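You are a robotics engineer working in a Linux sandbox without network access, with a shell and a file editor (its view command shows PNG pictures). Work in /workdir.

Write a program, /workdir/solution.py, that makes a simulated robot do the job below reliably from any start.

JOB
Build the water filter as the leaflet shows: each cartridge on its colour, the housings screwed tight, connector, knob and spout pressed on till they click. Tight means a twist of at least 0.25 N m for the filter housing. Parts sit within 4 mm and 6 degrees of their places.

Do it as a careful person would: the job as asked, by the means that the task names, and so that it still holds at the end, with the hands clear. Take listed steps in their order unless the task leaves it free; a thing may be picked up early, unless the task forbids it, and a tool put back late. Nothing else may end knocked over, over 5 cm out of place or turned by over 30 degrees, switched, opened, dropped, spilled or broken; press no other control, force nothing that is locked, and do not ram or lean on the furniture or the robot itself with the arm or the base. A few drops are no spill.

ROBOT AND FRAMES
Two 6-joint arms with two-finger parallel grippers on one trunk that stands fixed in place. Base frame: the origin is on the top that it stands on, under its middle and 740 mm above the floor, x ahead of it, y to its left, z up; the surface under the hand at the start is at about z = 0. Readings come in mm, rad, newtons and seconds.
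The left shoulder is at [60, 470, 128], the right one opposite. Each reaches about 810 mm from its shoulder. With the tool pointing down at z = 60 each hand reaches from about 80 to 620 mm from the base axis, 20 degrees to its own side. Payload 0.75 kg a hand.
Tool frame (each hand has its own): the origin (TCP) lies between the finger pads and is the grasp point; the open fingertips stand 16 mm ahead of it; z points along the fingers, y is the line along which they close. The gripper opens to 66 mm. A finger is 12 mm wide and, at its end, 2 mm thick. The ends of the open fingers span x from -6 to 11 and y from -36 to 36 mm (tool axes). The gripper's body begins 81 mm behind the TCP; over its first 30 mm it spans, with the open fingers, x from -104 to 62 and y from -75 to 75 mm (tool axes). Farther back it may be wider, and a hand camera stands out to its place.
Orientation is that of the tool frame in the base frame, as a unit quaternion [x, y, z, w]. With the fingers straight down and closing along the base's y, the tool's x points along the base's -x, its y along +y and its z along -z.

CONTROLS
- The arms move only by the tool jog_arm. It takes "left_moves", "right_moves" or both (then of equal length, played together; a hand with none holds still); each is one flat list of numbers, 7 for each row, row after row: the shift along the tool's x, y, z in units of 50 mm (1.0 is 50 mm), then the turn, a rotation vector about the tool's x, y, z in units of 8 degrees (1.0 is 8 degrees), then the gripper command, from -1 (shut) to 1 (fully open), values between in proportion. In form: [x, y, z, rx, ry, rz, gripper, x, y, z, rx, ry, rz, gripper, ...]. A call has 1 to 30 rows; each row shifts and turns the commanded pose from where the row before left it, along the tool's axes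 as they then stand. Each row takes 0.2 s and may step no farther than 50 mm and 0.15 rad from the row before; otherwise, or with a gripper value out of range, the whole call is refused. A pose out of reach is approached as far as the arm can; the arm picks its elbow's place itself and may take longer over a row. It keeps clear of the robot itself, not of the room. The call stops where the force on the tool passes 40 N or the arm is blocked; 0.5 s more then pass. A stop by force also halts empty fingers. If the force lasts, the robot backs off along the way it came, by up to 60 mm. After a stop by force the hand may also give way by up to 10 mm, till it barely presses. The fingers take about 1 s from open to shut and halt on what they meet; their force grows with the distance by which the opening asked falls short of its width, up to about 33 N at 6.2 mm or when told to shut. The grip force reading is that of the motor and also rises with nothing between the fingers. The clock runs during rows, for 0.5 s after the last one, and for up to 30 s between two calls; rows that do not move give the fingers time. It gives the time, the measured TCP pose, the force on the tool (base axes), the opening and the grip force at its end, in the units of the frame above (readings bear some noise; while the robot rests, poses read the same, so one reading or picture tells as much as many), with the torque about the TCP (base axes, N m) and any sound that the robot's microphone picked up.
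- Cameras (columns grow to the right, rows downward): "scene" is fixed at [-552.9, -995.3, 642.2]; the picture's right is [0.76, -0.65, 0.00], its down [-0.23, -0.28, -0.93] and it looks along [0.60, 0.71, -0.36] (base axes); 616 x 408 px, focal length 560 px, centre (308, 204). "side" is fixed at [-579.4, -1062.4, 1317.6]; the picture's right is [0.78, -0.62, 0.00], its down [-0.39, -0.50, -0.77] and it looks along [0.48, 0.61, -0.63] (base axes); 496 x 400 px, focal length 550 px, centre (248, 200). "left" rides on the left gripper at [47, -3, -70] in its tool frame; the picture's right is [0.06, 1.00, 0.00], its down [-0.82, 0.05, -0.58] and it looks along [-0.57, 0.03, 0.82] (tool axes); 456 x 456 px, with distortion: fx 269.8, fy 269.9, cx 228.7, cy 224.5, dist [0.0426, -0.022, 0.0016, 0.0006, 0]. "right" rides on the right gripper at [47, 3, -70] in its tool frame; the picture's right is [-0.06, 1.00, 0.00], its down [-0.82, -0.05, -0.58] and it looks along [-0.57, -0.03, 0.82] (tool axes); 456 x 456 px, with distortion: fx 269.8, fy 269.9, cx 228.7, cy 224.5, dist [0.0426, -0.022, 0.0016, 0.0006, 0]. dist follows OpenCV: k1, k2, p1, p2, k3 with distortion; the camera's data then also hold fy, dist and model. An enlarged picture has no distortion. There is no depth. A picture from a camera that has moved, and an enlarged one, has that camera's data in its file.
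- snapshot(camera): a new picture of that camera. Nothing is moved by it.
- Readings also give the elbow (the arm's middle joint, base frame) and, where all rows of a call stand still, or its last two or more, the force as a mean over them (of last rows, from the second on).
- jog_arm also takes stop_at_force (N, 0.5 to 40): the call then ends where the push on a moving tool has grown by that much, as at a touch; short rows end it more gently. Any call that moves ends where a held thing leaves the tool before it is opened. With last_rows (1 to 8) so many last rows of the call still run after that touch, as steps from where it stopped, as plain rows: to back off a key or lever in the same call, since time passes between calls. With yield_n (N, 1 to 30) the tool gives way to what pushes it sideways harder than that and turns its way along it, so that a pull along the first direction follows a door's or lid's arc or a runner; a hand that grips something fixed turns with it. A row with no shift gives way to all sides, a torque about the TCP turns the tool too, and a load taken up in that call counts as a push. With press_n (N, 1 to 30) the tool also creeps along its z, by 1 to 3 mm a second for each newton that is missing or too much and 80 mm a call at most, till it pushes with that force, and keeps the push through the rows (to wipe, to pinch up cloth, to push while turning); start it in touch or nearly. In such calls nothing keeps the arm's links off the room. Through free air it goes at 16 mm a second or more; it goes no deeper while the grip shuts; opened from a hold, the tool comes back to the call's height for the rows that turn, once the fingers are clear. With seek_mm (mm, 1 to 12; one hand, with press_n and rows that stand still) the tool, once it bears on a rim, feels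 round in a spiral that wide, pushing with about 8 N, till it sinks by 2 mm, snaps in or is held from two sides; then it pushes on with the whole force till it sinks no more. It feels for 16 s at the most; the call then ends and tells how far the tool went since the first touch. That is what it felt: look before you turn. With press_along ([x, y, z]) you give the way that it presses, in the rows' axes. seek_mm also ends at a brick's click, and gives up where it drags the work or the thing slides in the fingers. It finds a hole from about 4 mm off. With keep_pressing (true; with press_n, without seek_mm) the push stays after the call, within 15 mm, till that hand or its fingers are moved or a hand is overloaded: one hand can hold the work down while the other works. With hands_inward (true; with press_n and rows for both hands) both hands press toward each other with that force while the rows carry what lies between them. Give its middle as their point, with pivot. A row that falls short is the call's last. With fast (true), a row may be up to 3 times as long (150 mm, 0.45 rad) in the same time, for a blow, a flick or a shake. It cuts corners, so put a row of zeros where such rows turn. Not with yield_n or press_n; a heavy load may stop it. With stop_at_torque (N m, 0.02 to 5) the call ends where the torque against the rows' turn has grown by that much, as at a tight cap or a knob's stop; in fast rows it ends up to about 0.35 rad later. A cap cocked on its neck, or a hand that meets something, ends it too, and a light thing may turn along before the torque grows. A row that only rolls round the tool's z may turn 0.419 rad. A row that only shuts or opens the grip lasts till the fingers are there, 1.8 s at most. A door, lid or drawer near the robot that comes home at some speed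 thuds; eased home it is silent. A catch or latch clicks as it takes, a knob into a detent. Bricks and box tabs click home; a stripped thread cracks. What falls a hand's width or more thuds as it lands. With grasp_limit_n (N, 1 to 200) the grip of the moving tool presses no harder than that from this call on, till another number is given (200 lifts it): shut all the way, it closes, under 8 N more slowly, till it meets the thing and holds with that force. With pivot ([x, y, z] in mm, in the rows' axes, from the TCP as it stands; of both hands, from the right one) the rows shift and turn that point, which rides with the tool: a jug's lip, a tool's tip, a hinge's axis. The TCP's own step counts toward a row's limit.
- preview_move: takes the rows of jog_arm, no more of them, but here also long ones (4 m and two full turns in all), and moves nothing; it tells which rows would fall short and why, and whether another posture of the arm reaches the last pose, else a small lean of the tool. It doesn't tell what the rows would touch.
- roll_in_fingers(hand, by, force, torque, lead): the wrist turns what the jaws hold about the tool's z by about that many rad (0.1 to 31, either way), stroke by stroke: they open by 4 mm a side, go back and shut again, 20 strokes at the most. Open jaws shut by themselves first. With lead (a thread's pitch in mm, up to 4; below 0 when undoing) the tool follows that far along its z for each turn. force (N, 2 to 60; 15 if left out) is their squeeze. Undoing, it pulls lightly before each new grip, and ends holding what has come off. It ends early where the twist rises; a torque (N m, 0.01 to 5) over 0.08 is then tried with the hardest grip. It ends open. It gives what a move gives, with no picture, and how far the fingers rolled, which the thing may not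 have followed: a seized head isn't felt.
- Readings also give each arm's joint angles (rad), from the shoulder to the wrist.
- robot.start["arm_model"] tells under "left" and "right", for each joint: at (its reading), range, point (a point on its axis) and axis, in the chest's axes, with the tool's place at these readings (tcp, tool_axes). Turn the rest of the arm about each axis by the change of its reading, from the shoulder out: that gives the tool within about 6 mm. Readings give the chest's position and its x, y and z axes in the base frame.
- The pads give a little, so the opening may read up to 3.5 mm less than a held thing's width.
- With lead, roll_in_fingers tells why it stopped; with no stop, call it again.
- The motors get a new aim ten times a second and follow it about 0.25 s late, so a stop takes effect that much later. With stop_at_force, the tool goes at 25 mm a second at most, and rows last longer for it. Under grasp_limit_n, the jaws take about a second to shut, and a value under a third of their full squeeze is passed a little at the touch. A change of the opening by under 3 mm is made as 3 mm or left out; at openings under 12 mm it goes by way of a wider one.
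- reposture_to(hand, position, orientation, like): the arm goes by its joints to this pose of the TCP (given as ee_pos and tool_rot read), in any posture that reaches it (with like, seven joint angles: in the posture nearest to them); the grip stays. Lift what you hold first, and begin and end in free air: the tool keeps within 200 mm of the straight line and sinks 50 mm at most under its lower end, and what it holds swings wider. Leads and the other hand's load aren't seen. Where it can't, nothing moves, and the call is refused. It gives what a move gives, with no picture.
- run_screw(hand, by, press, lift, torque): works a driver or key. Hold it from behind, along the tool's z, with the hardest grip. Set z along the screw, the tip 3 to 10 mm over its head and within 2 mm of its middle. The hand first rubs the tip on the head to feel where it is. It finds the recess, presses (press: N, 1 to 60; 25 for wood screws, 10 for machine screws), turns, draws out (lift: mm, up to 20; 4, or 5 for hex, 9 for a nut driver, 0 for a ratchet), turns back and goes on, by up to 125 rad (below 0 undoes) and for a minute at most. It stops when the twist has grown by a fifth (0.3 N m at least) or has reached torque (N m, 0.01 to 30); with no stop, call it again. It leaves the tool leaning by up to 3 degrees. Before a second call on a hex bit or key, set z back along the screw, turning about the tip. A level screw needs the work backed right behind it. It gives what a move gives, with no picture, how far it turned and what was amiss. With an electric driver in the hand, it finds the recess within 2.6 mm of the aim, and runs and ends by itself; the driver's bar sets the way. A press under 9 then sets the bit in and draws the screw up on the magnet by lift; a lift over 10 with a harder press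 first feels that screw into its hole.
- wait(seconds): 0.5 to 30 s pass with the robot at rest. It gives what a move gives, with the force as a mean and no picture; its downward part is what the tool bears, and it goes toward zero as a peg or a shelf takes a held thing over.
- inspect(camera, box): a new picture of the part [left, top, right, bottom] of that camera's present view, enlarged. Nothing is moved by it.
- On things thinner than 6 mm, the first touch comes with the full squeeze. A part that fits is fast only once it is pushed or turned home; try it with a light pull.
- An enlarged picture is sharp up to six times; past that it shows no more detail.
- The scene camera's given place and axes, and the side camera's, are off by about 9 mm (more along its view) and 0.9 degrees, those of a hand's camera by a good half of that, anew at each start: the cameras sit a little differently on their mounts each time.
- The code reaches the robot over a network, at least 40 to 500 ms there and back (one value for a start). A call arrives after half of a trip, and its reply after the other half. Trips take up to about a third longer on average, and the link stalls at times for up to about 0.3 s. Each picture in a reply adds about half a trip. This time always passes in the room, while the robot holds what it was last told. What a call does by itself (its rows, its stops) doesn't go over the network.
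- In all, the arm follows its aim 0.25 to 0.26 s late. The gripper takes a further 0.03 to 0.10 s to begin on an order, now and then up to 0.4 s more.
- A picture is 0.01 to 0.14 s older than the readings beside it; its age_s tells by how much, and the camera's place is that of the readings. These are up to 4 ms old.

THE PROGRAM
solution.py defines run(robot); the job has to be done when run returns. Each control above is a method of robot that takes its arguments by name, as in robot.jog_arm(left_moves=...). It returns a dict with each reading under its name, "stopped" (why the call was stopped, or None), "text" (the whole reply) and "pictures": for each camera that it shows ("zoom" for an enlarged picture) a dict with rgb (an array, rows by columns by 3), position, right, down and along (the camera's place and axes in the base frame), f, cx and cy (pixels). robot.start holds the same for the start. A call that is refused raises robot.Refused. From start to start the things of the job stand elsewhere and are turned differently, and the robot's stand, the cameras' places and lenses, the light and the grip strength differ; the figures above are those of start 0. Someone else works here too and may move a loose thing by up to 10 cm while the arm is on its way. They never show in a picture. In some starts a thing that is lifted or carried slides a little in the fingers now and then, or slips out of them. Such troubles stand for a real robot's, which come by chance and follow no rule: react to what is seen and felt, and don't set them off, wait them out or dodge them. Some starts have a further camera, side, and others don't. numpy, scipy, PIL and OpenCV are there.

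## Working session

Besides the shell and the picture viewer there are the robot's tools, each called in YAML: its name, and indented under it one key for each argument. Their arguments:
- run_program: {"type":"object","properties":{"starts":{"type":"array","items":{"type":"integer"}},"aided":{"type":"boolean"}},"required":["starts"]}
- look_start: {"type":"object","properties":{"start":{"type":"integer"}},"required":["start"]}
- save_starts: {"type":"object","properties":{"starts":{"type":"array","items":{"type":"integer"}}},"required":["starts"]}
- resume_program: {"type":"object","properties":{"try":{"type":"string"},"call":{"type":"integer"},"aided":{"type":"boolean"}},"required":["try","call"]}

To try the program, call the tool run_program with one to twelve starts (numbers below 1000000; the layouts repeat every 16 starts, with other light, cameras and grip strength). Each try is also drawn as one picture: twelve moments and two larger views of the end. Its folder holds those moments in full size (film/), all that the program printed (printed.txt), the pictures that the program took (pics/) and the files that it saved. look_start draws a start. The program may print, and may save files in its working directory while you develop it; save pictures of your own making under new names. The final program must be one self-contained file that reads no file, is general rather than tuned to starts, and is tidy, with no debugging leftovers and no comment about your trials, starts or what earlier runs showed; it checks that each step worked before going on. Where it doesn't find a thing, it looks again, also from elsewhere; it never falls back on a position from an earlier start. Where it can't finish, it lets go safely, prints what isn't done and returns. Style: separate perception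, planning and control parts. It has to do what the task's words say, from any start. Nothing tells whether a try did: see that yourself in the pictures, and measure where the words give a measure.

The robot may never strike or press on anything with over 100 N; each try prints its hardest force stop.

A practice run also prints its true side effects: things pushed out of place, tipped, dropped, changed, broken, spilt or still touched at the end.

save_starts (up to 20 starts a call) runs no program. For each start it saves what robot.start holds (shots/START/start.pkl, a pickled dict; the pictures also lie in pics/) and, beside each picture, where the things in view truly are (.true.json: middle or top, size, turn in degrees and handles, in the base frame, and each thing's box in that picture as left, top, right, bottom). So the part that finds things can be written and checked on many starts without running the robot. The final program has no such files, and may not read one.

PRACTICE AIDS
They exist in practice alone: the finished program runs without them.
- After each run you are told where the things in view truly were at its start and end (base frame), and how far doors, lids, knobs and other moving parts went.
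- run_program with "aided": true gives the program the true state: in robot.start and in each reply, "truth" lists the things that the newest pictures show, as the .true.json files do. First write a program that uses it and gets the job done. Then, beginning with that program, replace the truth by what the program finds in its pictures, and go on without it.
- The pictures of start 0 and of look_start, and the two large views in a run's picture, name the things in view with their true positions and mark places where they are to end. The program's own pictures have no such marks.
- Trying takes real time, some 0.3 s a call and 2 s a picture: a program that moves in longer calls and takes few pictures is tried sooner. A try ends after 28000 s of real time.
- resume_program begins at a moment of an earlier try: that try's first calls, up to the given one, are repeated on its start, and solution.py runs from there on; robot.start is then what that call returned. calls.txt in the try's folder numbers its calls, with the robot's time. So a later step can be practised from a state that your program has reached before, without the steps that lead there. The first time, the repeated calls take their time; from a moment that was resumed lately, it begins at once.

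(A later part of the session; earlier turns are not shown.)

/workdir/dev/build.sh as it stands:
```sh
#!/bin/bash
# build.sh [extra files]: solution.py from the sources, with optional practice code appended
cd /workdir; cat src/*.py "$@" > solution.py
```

```bash
cd /workdir; awk '/STEP 9 /,/STEP 10 /' runs/064_start140/trace.txt | grep -a -v "view #" | awk '/plan hose connector at .275/,/TROUBLE hose connector: it doesn/' | grep -a -E "track|enter|picked|plan" | cut -c1-250; awk '/STEP 11 /,/TROUBLE/' runs/064_start130/trace.txt | grep -a -v "view #" | sed -n 1,110p | grep -a -v "adv[0-9.]* left[0-9.]* off.*w[23][0-9]" | cut -c1-220
```

```text
!  plan hose connector at [275. 100.] L slope 90 cost 1.1   
   track #101 True 0.59/0.76/57 0.44/0.72/78 0.19/0.45/103 0.09/0.26/105 0.10/0.27/115 0.09/0.16/106 0.09/0.40/101 d[ 0.4  0.5 -0.3] r[-0. -0. -0.] at [275.4 100.5  23.4] TRUE [273.  99.  25.] y131 t0 z[0.0, 50.0]
   track #102 True 0.65/0.80/121 0.34/0.74/160 d[-0.2  0.2 -0.3] r[ 0.   0.1 -0. ] at [275.3 100.7  23.1] TRUE [273.  99.  25.] y131 t0 z[0.0, 50.0]
!   picked w17.4 grip 32.9
   track_base #103 True 0.82/0.76/71 0.84/0.76/66 d[-1.3  0.9 -0.5] r[0.2 0.2 0.4] at [124.7 208.   27.6] TRUE [124. 208.  29.] y25 t0 z[0.0, 58.0]
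   track_load #103 True 0.59/0.00/57 d[-0.9 -0.1 -0.4] r[-0.1  0.  -0. ] at [-25.  139.7 140.1] TRUE [-26. 140. 142.] y-145 t2 z[117.0, 167.0]
   track_base #104 True 0.61/0.78/128 d[ 0.1 -0.1  0.1] r[-0.  -0.  -0.1] at [124.7 207.9  27.7] TRUE [124. 208.  29.] y25 t0 z[0.0, 58.0]
   track_load #104 True 0.65/0.00/98 d[0.1 0.  0.1] r[-0.2  0.1  0. ] at [-27.4 137.6  81.7] TRUE [-29. 138.  84.] y-145 t1 z[59.0, 109.0]
  > enter 965
!   enter False left 12.8 push 16 call 981
   track_base #105 True 0.62/0.78/128 d[-0.2 -0.3 -0.5] r[-0.1  0.2 -0. ] at [124.7 207.6  27.3] TRUE [124. 208.  29.] y25 t0 z[0.0, 58.0]
   track_load #105 True 0.71/0.00/98 0.70/0.00/97 0.65/0.00/98 0.70/0.00/98 0.45/0.00/83 0.38/0.00/126 0.39/0.00/98 d[0.  0.1 0. ] r[-0.1  0.1  0. ] at [-27.3 137.6  82.3] TRUE [-28. 138.  84.] y-145 t0 z[59.0, 109.0]
  > enter 991
!   enter False left 12.6 push 15 call 1006
   track_base #106 True 0.62/0.78/129 d[ 0.  -0.1 -0.1] r[-0.1  0.  -0. ] at [124.7 207.6  27.2] TRUE [124. 208.  29.] y25 t0 z[0.0, 58.0]
   track_load #106 True 0.73/0.00/98 0.64/0.00/96 0.65/0.00/97 0.64/0.00/96 0.46/0.00/81 0.38/0.00/122 0.44/0.00/98 d[ 0. -0.  0.] r[-0.   0.1  0. ] at [-25.  138.7  80.7] TRUE [-26. 139.  83.] y-145 t1 z[58.0, 108.0]
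  > enter 1018
!   enter False left 11.9 push 16 call 1032
   track_base #107 True 0.61/0.79/125 d[-0.   0.1 -0. ] r[ 0.  0. -0.] at [124.7 207.7  27.2] TRUE [124. 208.  29.] y25 t0 z[0.0, 58.0]
   track_load #107 True 0.73/0.00/99 0.62/0.00/97 0.67/0.00/102 0.63/0.00/99 0.45/0.00/88 0.43/0.00/126 0.37/0.00/93 d[-0.  0. -0.] r[ 0.  -0.2  0. ] at [-28.5 136.6  83.1] TRUE [-30. 137.  85.] y-145 t1 z[60.0, 111.0]
  > enter 1042
!   enter False left 12.9 push 16 call 1056
   track_base #108 True 0.62/0.78/129 d[-0.  -0.1 -0. ] r[0. 0. 0.] at [124.8 207.6  27.1] TRUE [124. 208.  29.] y25 t0 z[0.0, 58.0]
   track_load #108 True 0.72/0.00/98 0.63/0.00/97 0.68/0.00/97 0.64/0.00/97 0.47/0.00/83 0.38/0.00/126 0.37/0.00/91 d[-0.1 -0.  -0. ] r[ 0.1 -0.1 -0. ] at [-27.3 138.3  82.7] TRUE [-28. 139.  85.] y-145 t1 z[60.0, 110.0]
  > enter 1068
!   enter False left 14.0 push 15 call 1078
   track_base #109 True 0.64/0.77/130 d[-0.2  0.4  0.1] r[ 0. -0.  0.] at [124.6 207.9  27.3] TRUE [124. 208.  29.] y25 t0 z[0.0, 58.0]
   track_load #109 True 0.70/0.00/98 0.61/0.00/97 0.64/0.00/98 0.64/0.00/97 0.45/0.00/86 0.37/0.00/126 0.39/0.00/98 d[0. 0. 0.] r[-0.   0.1  0. ] at [-26.5 136.7  83.2] TRUE [-27. 137.  85.] y-145 t0 z[60.0, 110.0]
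  > enter 1089
!   enter False left 13.5 push 16 call 1099
   track_base #110 True 0.65/0.80/137 d[ 0.  -0.2  0.5] r[ 0.  -0.2  0. ] at [124.5 207.7  27.7] TRUE [124. 208.  29.] y25 t0 z[0.0, 58.0]
   track_load #110 True 0.68/0.00/91 0.69/0.00/91 0.66/0.00/92 0.70/0.00/91 0.40/0.00/86 0.44/0.00/123 0.47/0.00/95 d[-1.2 -0.  -0.5] r[ 0. -3.  0.] at [-23.9 138.3  83.7] TRUE [-25. 139.  86.] y-145 t3 z[60.0, 111.0]
  > enter 1109
!   enter False left 14.2 push 14 call 1121
! STEP 11 call 904 t 1454 real 2795
!  plan filter spout at [ 363. -309.] R slope 75 cost 0.8 f  
  > pick 904
  > approach 904
   track #92 True 0.93/0.35/68 d[-1.2  0.  -1.2] r[-0.3  0.6  0.3] at [ 363.3 -308.3  118.9] TRUE [ 356. -307.   85.] y-37 t3 z[4.0, 167.0]
   track #93 True 0.83/0.40/85 d[-0.1  0.5  1. ] r[ 0.9 -0.2 -1.2] at [ 362.3 -309.3  119.5] TRUE [ 356. -307.   85.] y-37 t3 z[4.0, 167.0]
      922 adv7.0 left44.8 off3.5 tw0.7 push-11(3) lag9.7 lat0 w8.8
      923 adv7.2 left40.8 off3.2 tw0.9 push-10(4) lag12.9 lat1 w8.8
      924 adv10.3 left32.3 off0.4 tw0.5 push-9(5) lag14.6 lat2 w8.8
      925 adv17.2 left15.2 off1.6 tw0.4 push0(5) lag14.7 lat0 w8.8
      926 adv15.2 left-0.2 off1.6 tw0.2 push0(5) lag14.5 lat1 w8.8
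!   picked w8.8 grip 33.0
  > insert 926
  > hover 926
   track_base #94 True 0.84/0.65/76 0.89/0.65/71 d[0.1 0.6 0.9] r[ 0.2 -0.2  0. ] at [310.9 127.1  29.5] TRUE [303. 134.  29.] y-91 t0 z[0.0, 58.0]
!   witness [95, 96] True base 0.23/93 0.76/93 best 0.69/161 d[-12.1 -18.4  -5.1] r[-6.6  4.7 -1.1] yaw -94.0 base yaw -92.2 tilt 9.1 TRUE [287. -27. 197.] y-92 t2 z[116.0, 278.0]
  > hover 934
   track_base #97 True 0.80/0.54/74 0.83/0.54/75 d[-0.1 -0.3  0.5] r[ 0.2  0.  -0.1] at [310.8 126.7  30. ] TRUE [303. 134.  29.] y-91 t0 z[0.0, 58.0]
!   witness [98, 99] True base 0.24/101 0.16/121 best 0.52/187 d[ 11.8 -20.   -7.4] r[-7.8 -6.3  8.6] yaw -83.6 base yaw -92.3 tilt 11.4 TRUE [292. -18. 193.] y-90 t6 z[111.0, 275.0]
      942 adv14.0 left46.2 off5.2 tw8.9 push-12(2) lag-19.0 lat13 w8.8
      943 adv10.6 left36.5 off2.2 tw3.1 push-0(1) lag-18.1 lat1 w8.8
      944 adv5.2 left30.9 off1.3 tw0.8 push0(2) lag-18.5 lat1 w8.8
      945 adv2.2 left29.1 off0.7 tw0.1 push-0(2) lag-18.2 lat1 w8.8
      946 adv1.5 left27.1 off0.6 tw0.2 push0(2) lag-18.6 lat0 w8.8
   track_base #100 True 0.89/0.49/70 d[ 0.7  0.1 -0.1] r[-0. -0.  0.] at [311.5 126.8  29.9] TRUE [303. 134.  29.] y-91 t0 z[0.0, 58.0]
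!   witness [101, 102] True base 0.25/107 0.74/113 best 0.70/222 d[-6.  14.1 14.1] r[ 6.1  5.5 -0.8] yaw -92.6 base yaw -92.3 tilt 8.2 TRUE [294. -10. 166.] y-99 t15 z[85.0, 248.0]
  > enter 952
      953 adv2.5 left45.0 off4.0 tw3.0 push-5(-4) lag-12.7 lat16 w8.8
      954 adv2.5 left47.0 off0.7 tw1.3 push-5(-3) lag-8.3 lat19 w8.8
      955 adv2.5 left44.6 off1.2 tw0.4 push-5(-4) lag-8.1 lat20 w8.8
      956 adv2.5 left43.8 off0.7 tw0.4 push-2(0) lag-6.4 lat16 w8.8
      957 adv2.5 left43.8 off2.3 tw0.8 push1(3) lag-3.9 lat10 w8.8
      958 adv2.5 left40.7 off1.7 tw0.4 push-2(0) lag-4.5 lat13 w8.8
      959 adv2.5 left36.6 off0.9 tw0.2 push1(3) lag-6.1 lat0 w8.8
      960 adv2.5 left34.9 off0.7 tw0.2 push0(1) lag-5.3 lat0 w8.8
      961 adv2.5 left32.7 off0.7 tw0.1 push2(3) lag-5.0 lat0 w8.8
      962 adv2.5 left29.7 off0.7 tw0.2 push-0(2) lag-5.5 lat2 w8.8
      963 adv2.5 left28.7 off0.7 tw0.3 push1(2) lag-4.0 lat1 w8.8
      964 adv2.5 left24.5 off0.8 tw0.4 push-0(3) lag-5.7 lat0 w8.8
      965 adv2.5 left23.4 off1.0 tw0.4 push-1(2) lag-4.4 lat1 w8.8
      966 adv1.8 left21.1 off0.7 tw0.5 push0(3) lag-4.9 lat2 w8.8
      967 adv1.5 left16.3 off1.7 tw0.4 push-0(3) lag-8.1 lat3 w8.8
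      968 adv0.0 left16.1 off1.7 tw0.3 push-4(-1) lag-8.3 lat7 w8.8
      969 adv0.0 left16.1 off1.6 tw0.2 push-6(-3) lag-8.3 lat9 w8.8
      970 adv0.0 left16.1 off0.6 tw0.1 push-3(-0) lag-8.4 lat5 w8.8
      971 adv1.5 left16.0 off0.5 tw0.1 push-4(-1) lag-7.0 lat6 w8.8
      972 adv1.5 left15.8 off0.4 tw0.1 push-2(1) lag-5.6 lat4 w8.8
      973 adv1.5 left14.1 off1.0 tw0.5 push-2(0) lag-5.8 lat5 w8.8
      974 adv2.5 left12.3 off0.9 tw0.5 push-1(2) lag-5.1 lat0 w8.8
      975 adv2.5 left10.7 off1.9 tw0.5 push-0(2) lag-4.2 lat1 w8.8
      976 adv2.1 left8.3 off1.7 tw0.4 push1(3) lag-4.5 lat0 w8.8
      977 adv1.5 left6.5 off1.6 tw0.4 push0(2) lag-4.8 lat1 w8.8
      978 adv2.0 left3.2 off1.1 tw0.4 push-0(2) lag-6.1 lat1 w8.8
      979 adv2.0 left2.5 off1.7 tw0.4 push-0(2) lag-4.8 lat0 w8.8
      980 adv2.0 left-0.2 off1.3 tw0.4 push0(2) lag-5.5 lat1 w8.8
      981 adv2.0 left-2.5 off1.0 tw0.3 push-0(2) lag-5.8 lat1 w8.8
      982 adv2.0 left-3.8 off1.5 tw0.2 push-0(2) lag-5.1 lat1 w8.8
      983 adv2.0 left-6.6 off0.9 tw0.3 push0(2) lag-5.9 lat0 w8.8
      984 adv2.0 left-7.5 off1.5 tw0.2 push-0(2) lag-4.8 lat1 w8.8
      985 adv2.0 left-8.9 off1.5 tw0.2 push1(3) lag-4.2 lat1 w8.8
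!   enter False left -8.9 push 1 call 985
      987 adv7.0 left44.6 off1.5 tw0.4 push-13(1) lag11.8 lat4 w8.8
      988 adv7.0 left38.0 off1.4 tw0.7 push-11(3) lag12.3 lat6 w8.8
      989 adv12.1 left29.8 off0.8 tw0.7 push0(4) lag16.1 lat1 w8.8
      990 adv18.7 left16.9 off0.7 tw0.5 push1(4) lag21.9 lat5 w8.8
      991 adv16.9 left0.1 off1.3 tw0.6 push0(4) lag22.1 lat3 w8.8
      992 adv4.3 left34.8 off1.7 tw0.4 push-1(2) lag-17.9 lat9 w8.8
      993 adv4.3 left28.8 off0.9 tw0.4 push-0(2) lag-19.6 lat9 w8.8
      994 adv1.5 left28.9 off0.2 tw0.2 push-1(1) lag-17.9 lat8 w8.8
      995 adv1.5 left28.6 off0.7 tw0.2 push-1(2) lag-16.8 lat8 w8.8
      996 adv1.5 left25.9 off0.5 tw0.2 push-0(2) lag-17.9 lat8 w8.8
   track_base #103 True 0.92/0.37/52 d[-0.4  0.2 -0.1] r[-0.  0.  0.] at [311.1 127.   29.8] TRUE [303. 134.  29.] y-91 t0 z[0.0, 58.0]
!   witness [104, 105] True base 0.24/109 0.76/107 best 0.78/182 d[0.3 2.7 2.1] r[ 1.5 -0.7  2.7] yaw -89.6 base yaw -92.2 tilt 2.0 TRUE [293. -15. 148.] y-97 t10 z[65.0, 230.0]
  > enter 1002
      1003 adv2.5 left34.3 off0.6 tw2.1 push-6(-4) lag-9.2 lat10 w8.8
      1004 adv2.5 left32.1 off0.3 tw0.6 push-6(-4) lag-8.9 lat10 w8.8
      1005 adv2.5 left29.8 off0.4 tw0.1 push-6(-4) lag-8.7 lat10 w8.8
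      1006 adv2.5 left29.8 off0.6 tw0.1 push-1(1) lag-6.2 lat4 w8.8
      1007 adv2.5 left27.8 off1.1 tw0.2 push0(1) lag-5.6 lat0 w8.8
      1008 adv2.5 left22.9 off0.6 tw0.3 push1(2) lag-8.1 lat2 w8.8
      1009 adv1.6 left22.7 off0.7 tw0.3 push1(3) lag-6.7 lat2 w8.8
      1010 adv1.5 left19.9 off0.8 tw0.4 push1(2) lag-8.0 lat4 w8.8
      1011 adv0.0 left19.7 off0.4 tw0.3 push0(1) lag-8.2 lat1 w8.8
      1012 adv2.0 left17.6 off0.3 tw0.5 push1(3) lag-8.3 lat1 w8.8
      1013 adv2.0 left15.3 off0.6 tw0.5 push1(3) lag-8.6 lat0 w8.8
      1014 adv1.5 left14.5 off0.1 tw0.5 push0(2) lag-7.9 lat0 w8.8
      1015 adv2.5 left11.6 off0.1 tw0.4 push0(2) lag-8.3 lat0 w8.8
      1016 adv2.5 left10.6 off0.8 tw0.3 push-1(1) lag-6.8 lat5 w8.8
      1017 adv2.1 left10.4 off1.3 tw0.2 push0(3) lag-4.9 lat3 w8.8
      1018 adv2.0 left9.1 off1.5 tw0.3 push-1(2) lag-4.3 lat3 w8.8
      1019 adv1.5 left6.8 off1.2 tw0.1 push0(3) lag-5.1 lat2 w8.8
      1020 adv2.0 left3.9 off1.0 tw0.1 push0(3) lag-5.9 lat0 w8.8
      1021 adv2.0 left2.7 off1.0 tw0.2 push-0(2) lag-5.1 lat0 w8.8
      1022 adv2.0 left-0.2 off1.0 tw0.2 push-0(2) lag-6.0 lat1 w8.8
      1023 adv2.0 left-0.9 off1.3 tw0.4 push0(2) lag-4.7 lat2 w8.8
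      1024 adv2.0 left-3.7 off0.8 tw0.3 push0(2) lag-5.5 lat1 w8.8
      1025 adv2.0 left-5.1 off1.4 tw0.4 push-0(2) lag-4.9 lat1 w8.8
```

```bash
cd /workdir; dev/build.sh; cmp solution.py /tmp/final_063.py && echo same; wc -l src/*; grep -n "def " src/j_job.py
```

```text
same
   207 src/a_geometry.py
   125 src/b_robot_model.py
   231 src/c_part_models.py
   248 src/d_fitting.py
    68 src/e_calibration.py
   189 src/f_finding.py
   130 src/f_scene.py
   196 src/f_tracking.py
   432 src/g_planning.py
   232 src/h_arm_control.py
   140 src/i_workcell.py
   441 src/j_job.py
  2639 total
33:    def __init__(self, robot):
39:    def do(self, step):
49:    def persist(self, action, step):
60:    def fit(self, step):
68:    def find_again(self, step):
78:    def bring(self, step):
97:    def approach(self, transfer):
124:    def doubt(self, thing, reason):
130:    def grasp(self, transfer):
143:    def pick(self, transfer):
149:    def pass_on(self, onward):
169:    def hover(self, part_pose, heights):
177:    def let_go(self, arm, stroke=None):
185:    def set_down(self, table_pose):
196:    def sight(self, step, is_close):
207:    def witness(self, step):
214:    def seat_goal(self, step, offset=(0, 0)):
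225:    def insert(self, step):
259:    def enter(self, step, stroke):
278:    def look_at_seat(self, step, height):
299:    def check(self, step):
322:    def come_from_above(self, tools, opening):
335:    def press_ring(self, step, offset):
357:    def tighten(self, step):
370:    def screw(self):
392:    def straighten(self, step):
403:    def recover(self):
420:    def finish(self):
431:def run(robot):
```

```bash
cd /workdir; cat src/j_job.py
```

```text
# ======================================================================
# Control: the job
# ======================================================================

ATTEMPTS = 10
# A fit or a plan that has no solution raises a ValueError.
SETBACKS = (Trouble, ValueError)
RING_TILT = 8 * DEG
# A part that is a little off its seat slides in under this push (N), and doesn't yet slip in the fingers.
PROBE = 14.0
TIGHT, WRIST_TRAVEL = 0.4, 2.8
# Where to try a seat: along the camera's line of sight, where it is least sure, and across it.
SEARCH_OFFSETS = [(0, 0), (1.7, 0), (-1.7, 0), (0, 1.3), (0, -1.3), (3.4, 0), (-3.4, 0)]


@dataclass
class Progress:
    """How far the present step has got, and what has gone wrong in it."""
    failures: list = field(default_factory=list)
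    last_seen: np.ndarray = None
    is_placed: bool = False
    misplaced: Thing = None
    searches: int = 0
    presses: int = 0
    screwed: float = 0.0


class Job:
    """Takes the parts to their places, one step of the leaflet after the other."""

    def __init__(self, robot):
        self.cell = Workcell(robot)
        self.scene = self.cell.scene
        self.arm = self.cell.arms[0]
        self.progress = Progress()

    def do(self, step):
        self.progress = Progress()
        for arm in self.cell.arms:
            arm.has_clicked = False
        self.persist(self.fit, step)
        if step.kind is HOUSING:
            self.persist(self.tighten, step)
        if step.kind is SPOUT:
            self.persist(self.straighten, step)

    def persist(self, action, step):
        """Repeat the action, setting things right after each trouble, till it says that it is done."""
        for _ in range(ATTEMPTS):
            try:
                if action(step):
                    return
            except SETBACKS as trouble:
                print(f"{step.kind.name}: {trouble}")
                self.recover()
        raise Trouble(f"the {step.kind.name} didn't get into its place")

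    def fit(self, step):
        progress = self.progress
        if not progress.is_placed and (progress.last_seen is not None or not self.scene.of_kind(step.kind)):
            self.find_again(step)
        if not progress.is_placed:
            self.bring(step)
        return progress.is_placed and self.check(step)

    def find_again(self, step):
        """Look for a lost part: by turns near where it was and all over the table, and else at its seat."""
        progress = self.progress
        progress.searches += 1
        near, progress.last_seen = progress.last_seen if progress.searches % 2 else None, None
        progress.misplaced = self.cell.search(step.kind, near)
        if progress.misplaced and near is not None and np.linalg.norm(progress.misplaced.middle - near) > 20:
            progress.failures.clear()
        progress.is_placed = not progress.misplaced and self.look_at_seat(step, step.rest) is not None

    def bring(self, step):
        """Take a part for the step to the base, or else to a place from which that can be done."""
        progress, scene = self.progress, self.scene
        things = [progress.misplaced] if progress.misplaced in scene.things else scene.of_kind(step.kind)
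        if not things:
            raise Trouble("there is none to be seen")
        transfer = plan_step(self.cell.linkages, scene, step, things, progress.failures)
        if not np.isfinite(transfer.cost):
            self.doubt(things[0], "no hand can take it from there to its place")
        progress.failures.append(transfer)
        self.pick(transfer)
        if transfer.table_pose is not None:
            self.set_down(transfer.table_pose)
            progress.failures.pop()
            return
        for onward in transfer.passes:
            self.pass_on(onward)
        self.insert(step)

    def approach(self, transfer):
        """Bring the open fingers around the thing, correcting by what the camera sees on the way."""
        arm = self.arm = self.cell.arm_of(transfer.linkage)
        thing, grip = transfer.thing, transfer.grip
        planned = thing.pose = thing.pose @ transfer.turn
        arm.jaws = jaw_opening(grip)
        self.cell.go(arm, arm.linkage.readings_for(planned @ grip.tool @ shift(z=-STANDOFF)))
        if not track(self.scene, thing, arm.view(), False):
            self.doubt(thing, "it has gone from its place")
        moved = difference(thing.pose @ grip.tool, planned @ grip.tool)
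        if np.linalg.norm(moved[:3]) > 22 or np.linalg.norm(moved[3:]) > 20 * DEG:
            self.progress.failures.clear()
            raise Trouble("it isn't where it was")
        stroke = Stroke(arm, (thing.pose @ grip.tool)[:3, 2], thing.pose @ grip.tool, PADS)
        if stroke.run_to(38, 16, within=2.5):
            if not track(self.scene, thing, arm.view(thing.middle, 1.5 * thing.kind.size + 20), True):
                stroke.back_out(STANDOFF)
                self.doubt(thing, "it can't be made out from close by")
            stroke.goal = thing.pose @ grip.tool
            stroke.run_to(0, 7, 8, within=1.2)
        if stroke.push > 4:
            stroke.relax(2)
        if stroke.left > min(0.6 * grip.width, 8):
            stroke.back_out(STANDOFF)
            raise Trouble("the fingers met something on their way")
        return stroke

    def doubt(self, thing, reason):
        """Give up the attempt, and have the thing looked for anew."""
        self.scene.things.remove(thing)
        self.progress.last_seen = thing.middle
        raise Trouble(reason)

    def grasp(self, transfer):
        thing, grip = transfer.thing, transfer.grip
        stroke = self.approach(transfer)
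        arm = self.arm
        held = inverse(arm.tool) @ thing.pose
        arm.set_jaws(0)
        if abs(arm.opening + 0.8 - grip.width) > min(4.5, 0.45 * grip.width):
            arm.set_jaws(jaw_opening(grip))
            stroke.back_out(STANDOFF)
            raise Trouble("the fingers didn't close on it")
        self.scene.things.remove(thing)
        arm.load = Load(thing.kind, grip, shift(y=-(held @ grip.tool)[1, 3]) @ held)

    def pick(self, transfer):
        self.grasp(transfer)
        arm = self.arm
        if not Stroke(arm, UP, shift(z=LIFT) @ arm.tool, arm.load.pose[:3, 3]).leave(7):
            raise Trouble("it doesn't come free")

    def pass_on(self, onward):
        """Hold the load out, and take it with the other hand."""
        giver, scene = self.arm, self.scene
        joints, transfer = plan_meeting(self.cell.linkages, giver.linkage, giver.load, onward, scene.obstacles())
        self.cell.go(giver, joints)
        for last_try in (False, False, True):
            track_load(scene, giver.view(), giver.load)
            transfer.thing = Thing(giver.load.kind, giver.tool @ giver.load.pose)
            scene.things.append(transfer.thing)
            try:
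                self.grasp(transfer)
                break
            except Trouble:
                scene.things = [thing for thing in scene.things if thing is not transfer.thing]
                self.arm, self.progress.last_seen = giver, None
                giver.set_jaws(0)
                if last_try:
                    raise
        self.let_go(giver)

    def hover(self, part_pose, heights):
        """Carry the part over a pose, which it gives back turned as suits the hand."""
        arm, obstacles = self.arm, self.scene.obstacles()
        part_pose = best_turn(arm.linkage, arm.load, part_pose, obstacles, heights[-1])
        tool = part_pose @ inverse(arm.load.pose)
        self.cell.go(arm, highest_hover(arm.linkage, tool, heights, arm.balls(), obstacles))
        return part_pose

    def let_go(self, arm, stroke=None):
        """Take the push off, open the fingers and draw them back."""
        grip, arm.load = arm.load.grip, None
        if stroke and stroke.push > 3:
            stroke.relax(2)
        arm.set_jaws(jaw_opening(grip))
        withdraw(arm, STANDOFF)

    def set_down(self, table_pose):
        arm, load = self.arm, self.arm.load
        table_pose = self.hover(table_pose, [LIFT])
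        track_load(self.scene, arm.view(), load)
        table_pose = aligned(load.kind, table_pose, arm.tool @ load.pose)
        stroke = Stroke(arm, -UP, table_pose @ inverse(load.pose), carry(load.pose, load.kind.middle))
        stroke.run_to(7, 10)
        stroke.run_to(-9, 2.5, 6, is_guided=True)
        self.scene.things.append(Thing(load.kind, table_pose))
        self.let_go(arm, stroke)

    def sight(self, step, is_close):
        """See how the base stands and how the part sits in the fingers; False if the base isn't where it was."""
        arm, scene = self.arm, self.scene
        seat = carry(scene.base.pose @ step.pose(step.mouth), [0, 0, 10])
        view = arm.view(seat, 110 if step.kind in (KNOB, CONNECTOR, SPOUT) else 150) if is_close else arm.view()
        sees_base = track_base(scene, view, arm.load, seat if is_close else None)
        # The hand that holds the spout sees little of its foot and its arch.
        if not (step.kind is SPOUT and (sees_base or is_close) and self.witness(step)):
            track_load(scene, view, arm.load)
        return sees_base

    def witness(self, step):
        """See with the other hand how the spout stands over its seat; False if that can't be seen."""
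        arm, scene = self.arm, self.scene
        seat = carry(scene.base.pose @ step.pose(step.mouth), [0, 0, -10])
        views = self.cell.witness_views(arm, np.vstack([seat, carry(arm.tool @ arm.load.pose, SPOUT_LANDMARKS)]))
        return bool(views) and witness_load(scene, views, arm.tool, arm.load, seat)

    def seat_goal(self, step, offset=(0, 0)):
        """The pose of the tool that has the part where it is to be let go."""
        arm, load = self.arm, self.arm.load
        seat = aligned(step.kind, self.scene.base.pose @ step.pose(step.let_go), arm.tool @ load.pose)
        across = unit(arm.tool[:3, 1] * [1, 1, 0])
        seat[:3, 3] += offset[0] * np.cross(across, UP) + offset[1] * across
        if step.kind is RING:
            wall = load.grip.tool[1, 3]
            seat = seat @ shift(y=wall + 0.8 * np.sign(wall)) @ about(0, np.sign(wall) * RING_TILT) @ shift(y=-wall)
        return seat @ inverse(load.pose)

    def insert(self, step):
        arm, scene = self.arm, self.scene
        depth, free = step.mouth - step.let_go, step.clear - step.let_go
        heights = [free + more for more in (70, 45) if sees_seat(arm.linkage, step, arm.load.grip, step.clear + more)]
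        for is_last in (False, True):
            axis = arm.load.pose[:3, 2]
            self.hover(scene.base.pose @ step.pose(step.let_go), heights + [free + HOVER])
            if not (self.sight(step, False) or is_last):
                self.cell.find_base()
            elif angle_between(axis, arm.load.pose[:3, 2]) < 6 * DEG:
                break
        stroke = Stroke(arm, -scene.base.pose[:3, 2], self.seat_goal(step), arm.load.pose[:3, 3])
        if step.kind is HOUSING and not (stroke.run_to(free + 6, 14, within=1.5) and stroke.run_to(depth + 25, 12, 9)):
            stroke.back_out(free + HOVER)
            raise Trouble("it doesn't pass over the cartridge")
        hindrances = 0
        for offset in SEARCH_OFFSETS:
            stroke.run_to(depth + (16 if step.kind is RING else 10), 14, within=1.5)
            self.sight(step, True)
            stroke.goal, stroke.point = self.seat_goal(step, offset), arm.load.pose[:3, 3]
            if self.enter(step, stroke):
                self.progress.is_placed = True
                scene.mount(step, step.rest)
                return self.let_go(arm, stroke)
            arm.load.was_pushed = True
            # What stops the part well short of its seat is in the hand's way, and the base is dragged along by it.
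            hindrances += stroke.left > depth + (10 if step.kind is RING else 4)
            stroke.relax()
            if hindrances == 2:
                break
            stroke.back_out(max(depth + 18, stroke.left + 10))
        stroke.back_out(free + HOVER)
        raise Trouble("it doesn't go into its place")

    def enter(self, step, stroke):
        """Lead the part from just over its seat to where it is let go; False if it sticks on the way."""
        arm, depth = self.arm, step.mouth - step.let_go
        if step.kind is RING:
            stroke.run_to(7, 2.5, 7, within=0.6)
            stroke.run_to(0, 2, 6, within=0.6)
            return stroke.left < 3
        arm.has_clicked = False
        try:
            stroke.run_to(depth + 3, 2.5, 7, within=0.7)
            stroke.run_to(depth - 3, 2, 4)
            if stroke.run_to(max(0.4 * depth, 2.5), 2.5, min(step.push, PROBE), is_guided=True):
                stroke.press(step.push)
        except Trouble:
            if not arm.has_clicked:
                raise
        # A housing has much play on its collar, and how high it is in the fingers is hard to see.
        return arm.has_clicked if step.clicks else stroke.left < (20 if step.kind is HOUSING else 3.5)

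    def look_at_seat(self, step, height):
        """Where the part is, in the frame of its seat at that height; None if it isn't to be seen about there."""
        scene, kind = self.scene, step.kind
        middle, size = carry(scene.base.pose @ step.pose(height), kind.middle), 1.3 * kind.size + 70
        views = []
        for look in range(3):
            scene.mount(step, height)
            for view in self.cell.views_around(middle, look, size)[-1:] if look else [self.arm.view(middle, size)]:
                before = scene.base.pose
                track_base(scene, view, None, None if look else middle)
                for earlier in views:
                    earlier.move(scene.base.pose @ inverse(before))
                views.append(view)
            scene.mount(step, None)
            offset = seated_pose(scene, step, views, height)
            if offset is None:
                views.clear()
            elif look or is_seated(offset):
                break
        return offset

    def check(self, step):
        """Make sure that the part sits in its place. If not, help it in, or note where it is to be taken anew."""
        progress, scene = self.progress, self.scene
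        if step.clicks and self.arm.has_clicked:
            return True
        offset = self.look_at_seat(step, step.rest)
        if is_seated(offset) and not step.clicks:
            progress.misplaced = None
        elif step.kind is RING and hangs_on_collar(offset) and progress.presses < 3:
            progress.presses += 1
            self.press_ring(step, offset)
            return False
        elif offset is not None:
            progress.misplaced = Thing(step.kind, scene.base.pose @ step.pose(step.rest) @ offset)
            scene.things.append(progress.misplaced)
        else:
            progress.misplaced = self.cell.search(step.kind, carry(scene.base.pose, (*step.at, 0)))
            if not progress.misplaced:
                print(f"The {step.kind.name} can't be made out in its place, but it is nowhere else.")
        progress.is_placed = progress.misplaced is None
        scene.mount(step, step.rest if progress.is_placed else None)
        return progress.is_placed

    def come_from_above(self, tools, opening):
        """Hover with open fingers over the best of these poses on the base. Gives that pose, and the stroke to it."""
        scene = self.scene
        for has_looked_about in (False, True):
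            linkage, tool = plan_from_above(self.cell.linkages, scene.base.pose @ tools, opening, scene.obstacles())
            arm = self.arm = self.cell.arm_of(linkage)
            place = inverse(scene.base.pose) @ tool
            arm.jaws = opening
            self.cell.go(arm, highest_hover(linkage, tool, [70, 45], arm.balls(), scene.obstacles()))
            if track_base(scene, arm.view(), None) or has_looked_about:
                return place, Stroke(arm, -scene.base.pose[:3, 2], scene.base.pose @ place, np.zeros(3))
            self.cell.find_base()

    def press_ring(self, step, offset):
        """Wipe a ring that hangs askew off the rim of its collar and down it, with a fingertip on its high side."""
        scene = self.scene
        high_side = step.pose(step.home) @ about(2, np.arctan2(-offset[1, 2], -offset[0, 2]))
        outward = high_side[:3, 0]
        overhang = np.clip(RING_WALL - carry(offset, RING_WALL * outward + 4.8 * UP) @ outward, 2, 6)
        place, stroke = self.come_from_above(high_side @ about(2, np.array([90, -90]) * DEG) @ PRESSING_GRIP.tool,
                                             PRESSING_GRIP.width)
        stroke.run_to(36, 12, within=1.5)
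        mouth = carry(scene.base.pose, (*step.at, COLLAR_TOP))
        track_base(scene, self.arm.view(mouth, 150), None, mouth)
        stroke.goal = scene.base.pose @ shift(*-overhang * outward) @ place
        stroke.run_to(27, 3, 6, within=0.6)
        stroke.run_to(1, 2, 4)
        for inward, limit in ((overhang - 2, 5), (0, 7), (-1.5, 9)):
            if stroke.left > 3:
                stroke.goal = scene.base.pose @ shift(*-inward * outward) @ place
                stroke.step(0)
                stroke.step(0)
                stroke.run_to(1, 2, limit)
        stroke.back_out(STANDOFF)

    def tighten(self, step):
        """Take the housing from above and screw it down till it is tight."""
        _, stroke = self.come_from_above(step.pose(step.rest) @ AZIMUTHS @ SCREWING_GRIP.tool, FULL_OPENING)
        if not (stroke.run_to(33, 12, within=1.5) and stroke.run_to(0, 8, 8, within=0.8)):
            raise Trouble("the fingers don't get around it")
        is_tight = self.screw()
        self.arm.roll(0.0, 0.4)
        withdraw(self.arm, 60)
        if is_tight and self.progress.screwed < THREAD_LENGTH - 2.5:
            is_tight = is_seated(self.look_at_seat(step, step.home))
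        self.scene.mount(step, step.home if is_tight else step.rest)
        return is_tight

    def screw(self):
        """Turn the housing stroke by stroke: briskly down its thread, slowly where it may get tight. Ends open."""
        arm = self.arm
        for _ in range(6):
            arm.roll(-WRIST_TRAVEL, 0.4)
            arm.set_jaws(0)
            if abs(arm.opening - SCREWING_GRIP.width) > 5:
                raise Trouble("the fingers didn't close on it")
            is_tight = False
            while arm.aim[5] < WRIST_TRAVEL - 0.01 and not is_tight:
                start, brisk = arm.aim[5], THREAD_LENGTH - 2.0 - self.progress.screwed
                span = min(WRIST_TRAVEL - start, np.clip(brisk, 1.4, 2.8))
                is_tight = arm.twist(start + span, 0.3 if brisk >= span else 0.05, TIGHT)
                self.progress.screwed += arm.aim[5] - start
                if not is_tight:
                    arm.nudge(np.zeros(3), -UP * THREAD_PITCH * span / (2 * np.pi))
            arm.set_jaws(FULL_OPENING)
            if is_tight:
                arm.renew_aim(arm.joints)
                return True
        return False

    def straighten(self, step):
        """Swing the spout, which turns freely in its seat, to its heading by closing the fingers on its nozzle."""
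        _, stroke = self.come_from_above(step.pose(step.home) @ np.array([grip.tool for grip in NOZZLE_GRIPS]), 56)
        if not (stroke.run_to(33, 12, within=1.5) and stroke.run_to(0, 6, 6, within=0.5)):
            raise Trouble("the fingers don't get around it")
        self.arm.set_jaws(0)
        has_nozzle = self.arm.opening > 5
        self.arm.set_jaws(40)
        withdraw(self.arm, 60)
        return has_nozzle

    def recover(self):
        """Get the hand into free air, and what it still holds onto the table."""
        arm = self.arm
        for _ in range(3):
            try:
                if arm.load and not arm.is_holding:
                    arm.load, self.progress.last_seen = None, carry(arm.tool, PADS)
                if not arm.load:
                    arm.set_jaws(arm.jaws or min(arm.opening + 20, FULL_OPENING))
                if min(clearances(arm.linkage, arm.joints, arm.balls(), self.scene.obstacles())) < 25:
                    Stroke(arm, UP, shift(z=LIFT) @ arm.tool, PADS).leave(7)
                if arm.load:
                    self.set_down(plan_put_away(arm.linkage, arm.load, arm.tool, self.scene.obstacles()))
                return
            except SETBACKS as trouble:
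                print(trouble)

    def finish(self):
        """Let go of what is still held, and take the hands out of the way."""
        if self.arm.load:
            self.recover()
        for arm in sorted(self.cell.arms, key=lambda arm: arm is not self.arm):
            try:
                self.cell.park(arm)
            except SETBACKS as trouble:
                print(trouble)


def run(robot):
    job, to_do = Job(robot), list(STEPS)
    try:
        job.cell.survey()
        while to_do:
            job.do(to_do[0])
            to_do.pop(0)
    except SETBACKS as trouble:
        print(f"Given up: {trouble}.")
    job.finish()
    print("Not done: " + ", ".join(step.kind.name for step in to_do) if to_do else "The filter is built.")
```

```bash
cd /workdir; for d in runs/064_start* runs/059_start*; do echo "== $d"; grep -a -n "HEARD\|straighten" $d/trace.txt | tail -8 | cut -c1-200; done 2>&1 | head -200
```

```text
== runs/064_start115
1142:!   HEARD snap call 1090
1211:!   HEARD snap call 1149
1293:!   HEARD snap call 1226
1302:  > straighten 1233
== runs/064_start117
908:!   HEARD snap call 864
1057:!   HEARD snap call 998
1192:!   HEARD snap call 1131
1200:  > straighten 1137
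1222:!   HEARD pop call 1159
1223:!   HEARD snap call 1160
== runs/064_start119
1102:!   HEARD snap call 1059
1202:!   HEARD snap call 1148
1286:!   HEARD snap call 1229
1295:  > straighten 1237
1314:!   HEARD pop call 1256
1315:!   HEARD snap call 1257
== runs/064_start121
1119:!   HEARD snap call 1056
1200:!   HEARD snap call 1127
1279:!   HEARD snap call 1201
1288:  > straighten 1208
== runs/064_start125
924:!   HEARD snap call 879
992:!   HEARD snap call 938
1070:!   HEARD snap call 1012
1079:  > straighten 1020
== runs/064_start126
1011:!   HEARD snap call 959
1120:!   HEARD snap call 1057
1223:!   HEARD snap call 1153
1232:  > straighten 1160
1248:!   HEARD pop call 1176
1249:!   HEARD snap call 1177
== runs/064_start127
959:!   HEARD snap call 908
1028:!   HEARD snap call 968
1131:!   HEARD snap call 1068
1140:  > straighten 1075
1156:!   HEARD pop call 1091
1157:!   HEARD snap call 1092
== runs/064_start130
878:!   HEARD snap call 833
951:!   HEARD snap call 896
1418:!   HEARD snap call 1350
1426:  > straighten 1356
1450:!   HEARD pop call 1381
1451:!   HEARD snap call 1382
== runs/064_start131
967:!   HEARD snap call 909
1034:!   HEARD snap call 966
1119:!   HEARD snap call 1047
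1128:  > straighten 1054
== runs/064_start133
982:!   HEARD snap call 933
1235:!   HEARD snap call 1159
1344:!   HEARD snap call 1264
1353:  > straighten 1272
== runs/064_start138
960:!   HEARD snap call 905
1032:!   HEARD snap call 966
1124:!   HEARD snap call 1054
1133:  > straighten 1061
== runs/064_start140
1297:!   HEARD snap call 1199
1363:!   HEARD snap call 1253
1467:!   HEARD snap call 1352
1476:  > straighten 1359
1492:!   HEARD pop call 1375
1493:!   HEARD snap call 1376
== runs/059_start100
964:!   HEARD snap call 917
1032:!   HEARD snap call 974
1111:!   HEARD snap call 1048
1120:  > straighten 1055
1136:!   HEARD pop call 1071
1137:!   HEARD snap call 1072
== runs/059_start101
926:!   HEARD snap call 880
1071:!   HEARD snap call 1006
1233:!   HEARD snap call 1162
1242:  > straighten 1169
== runs/059_start102
1023:!   HEARD snap call 971
1105:!   HEARD snap call 1043
1187:!   HEARD snap call 1120
1196:  > straighten 1127
1218:!   HEARD pop call 1149
1219:!   HEARD snap call 1150
== runs/059_start103
983:!   HEARD snap call 949
1057:!   HEARD snap call 1012
1145:!   HEARD snap call 1096
1154:  > straighten 1104
1178:!   HEARD pop call 1128
1179:!   HEARD snap call 1129
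== runs/059_start104
1058:!   HEARD snap call 989
1125:!   HEARD snap call 1045
1206:!   HEARD snap call 1121
1215:  > straighten 1128
1232:!   HEARD pop call 1145
1233:!   HEARD snap call 1146
== runs/059_start105
961:!   HEARD snap call 910
1037:!   HEARD snap call 975
1189:!   HEARD snap call 1122
1198:  > straighten 1130
== runs/059_start109
995:!   HEARD snap call 955
1062:!   HEARD snap call 1012
1148:!   HEARD snap call 1093
1157:  > straighten 1101
== runs/059_start110
951:!   HEARD snap call 902
1055:!   HEARD snap call 996
1159:!   HEARD snap call 1094
1168:  > straighten 1102
1190:!   HEARD pop call 1124
1191:!   HEARD snap call 1125
== runs/059_start96
1361:!   HEARD snap call 1248
1433:!   HEARD snap call 1308
1537:!   HEARD snap call 1406
1546:  > straighten 1413
1568:!   HEARD pop call 1435
1569:!   HEARD snap call 1436
== runs/059_start97
973:!   HEARD snap call 934
1062:!   HEARD snap call 1013
1145:!   HEARD snap call 1092
1154:  > straighten 1099
== runs/059_start98
1036:!   HEARD snap call 974
1111:!   HEARD snap call 1038
1199:!   HEARD snap call 1121
1208:  > straighten 1128
1225:!   HEARD pop call 1145
1226:!   HEARD snap call 1146
== runs/059_start99
977:!   HEARD snap call 921
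1047:!   HEARD snap call 981
1131:!   HEARD snap call 1060
1140:  > straighten 1067
1158:!   HEARD pop call 1085
1159:!   HEARD snap call 1086
```

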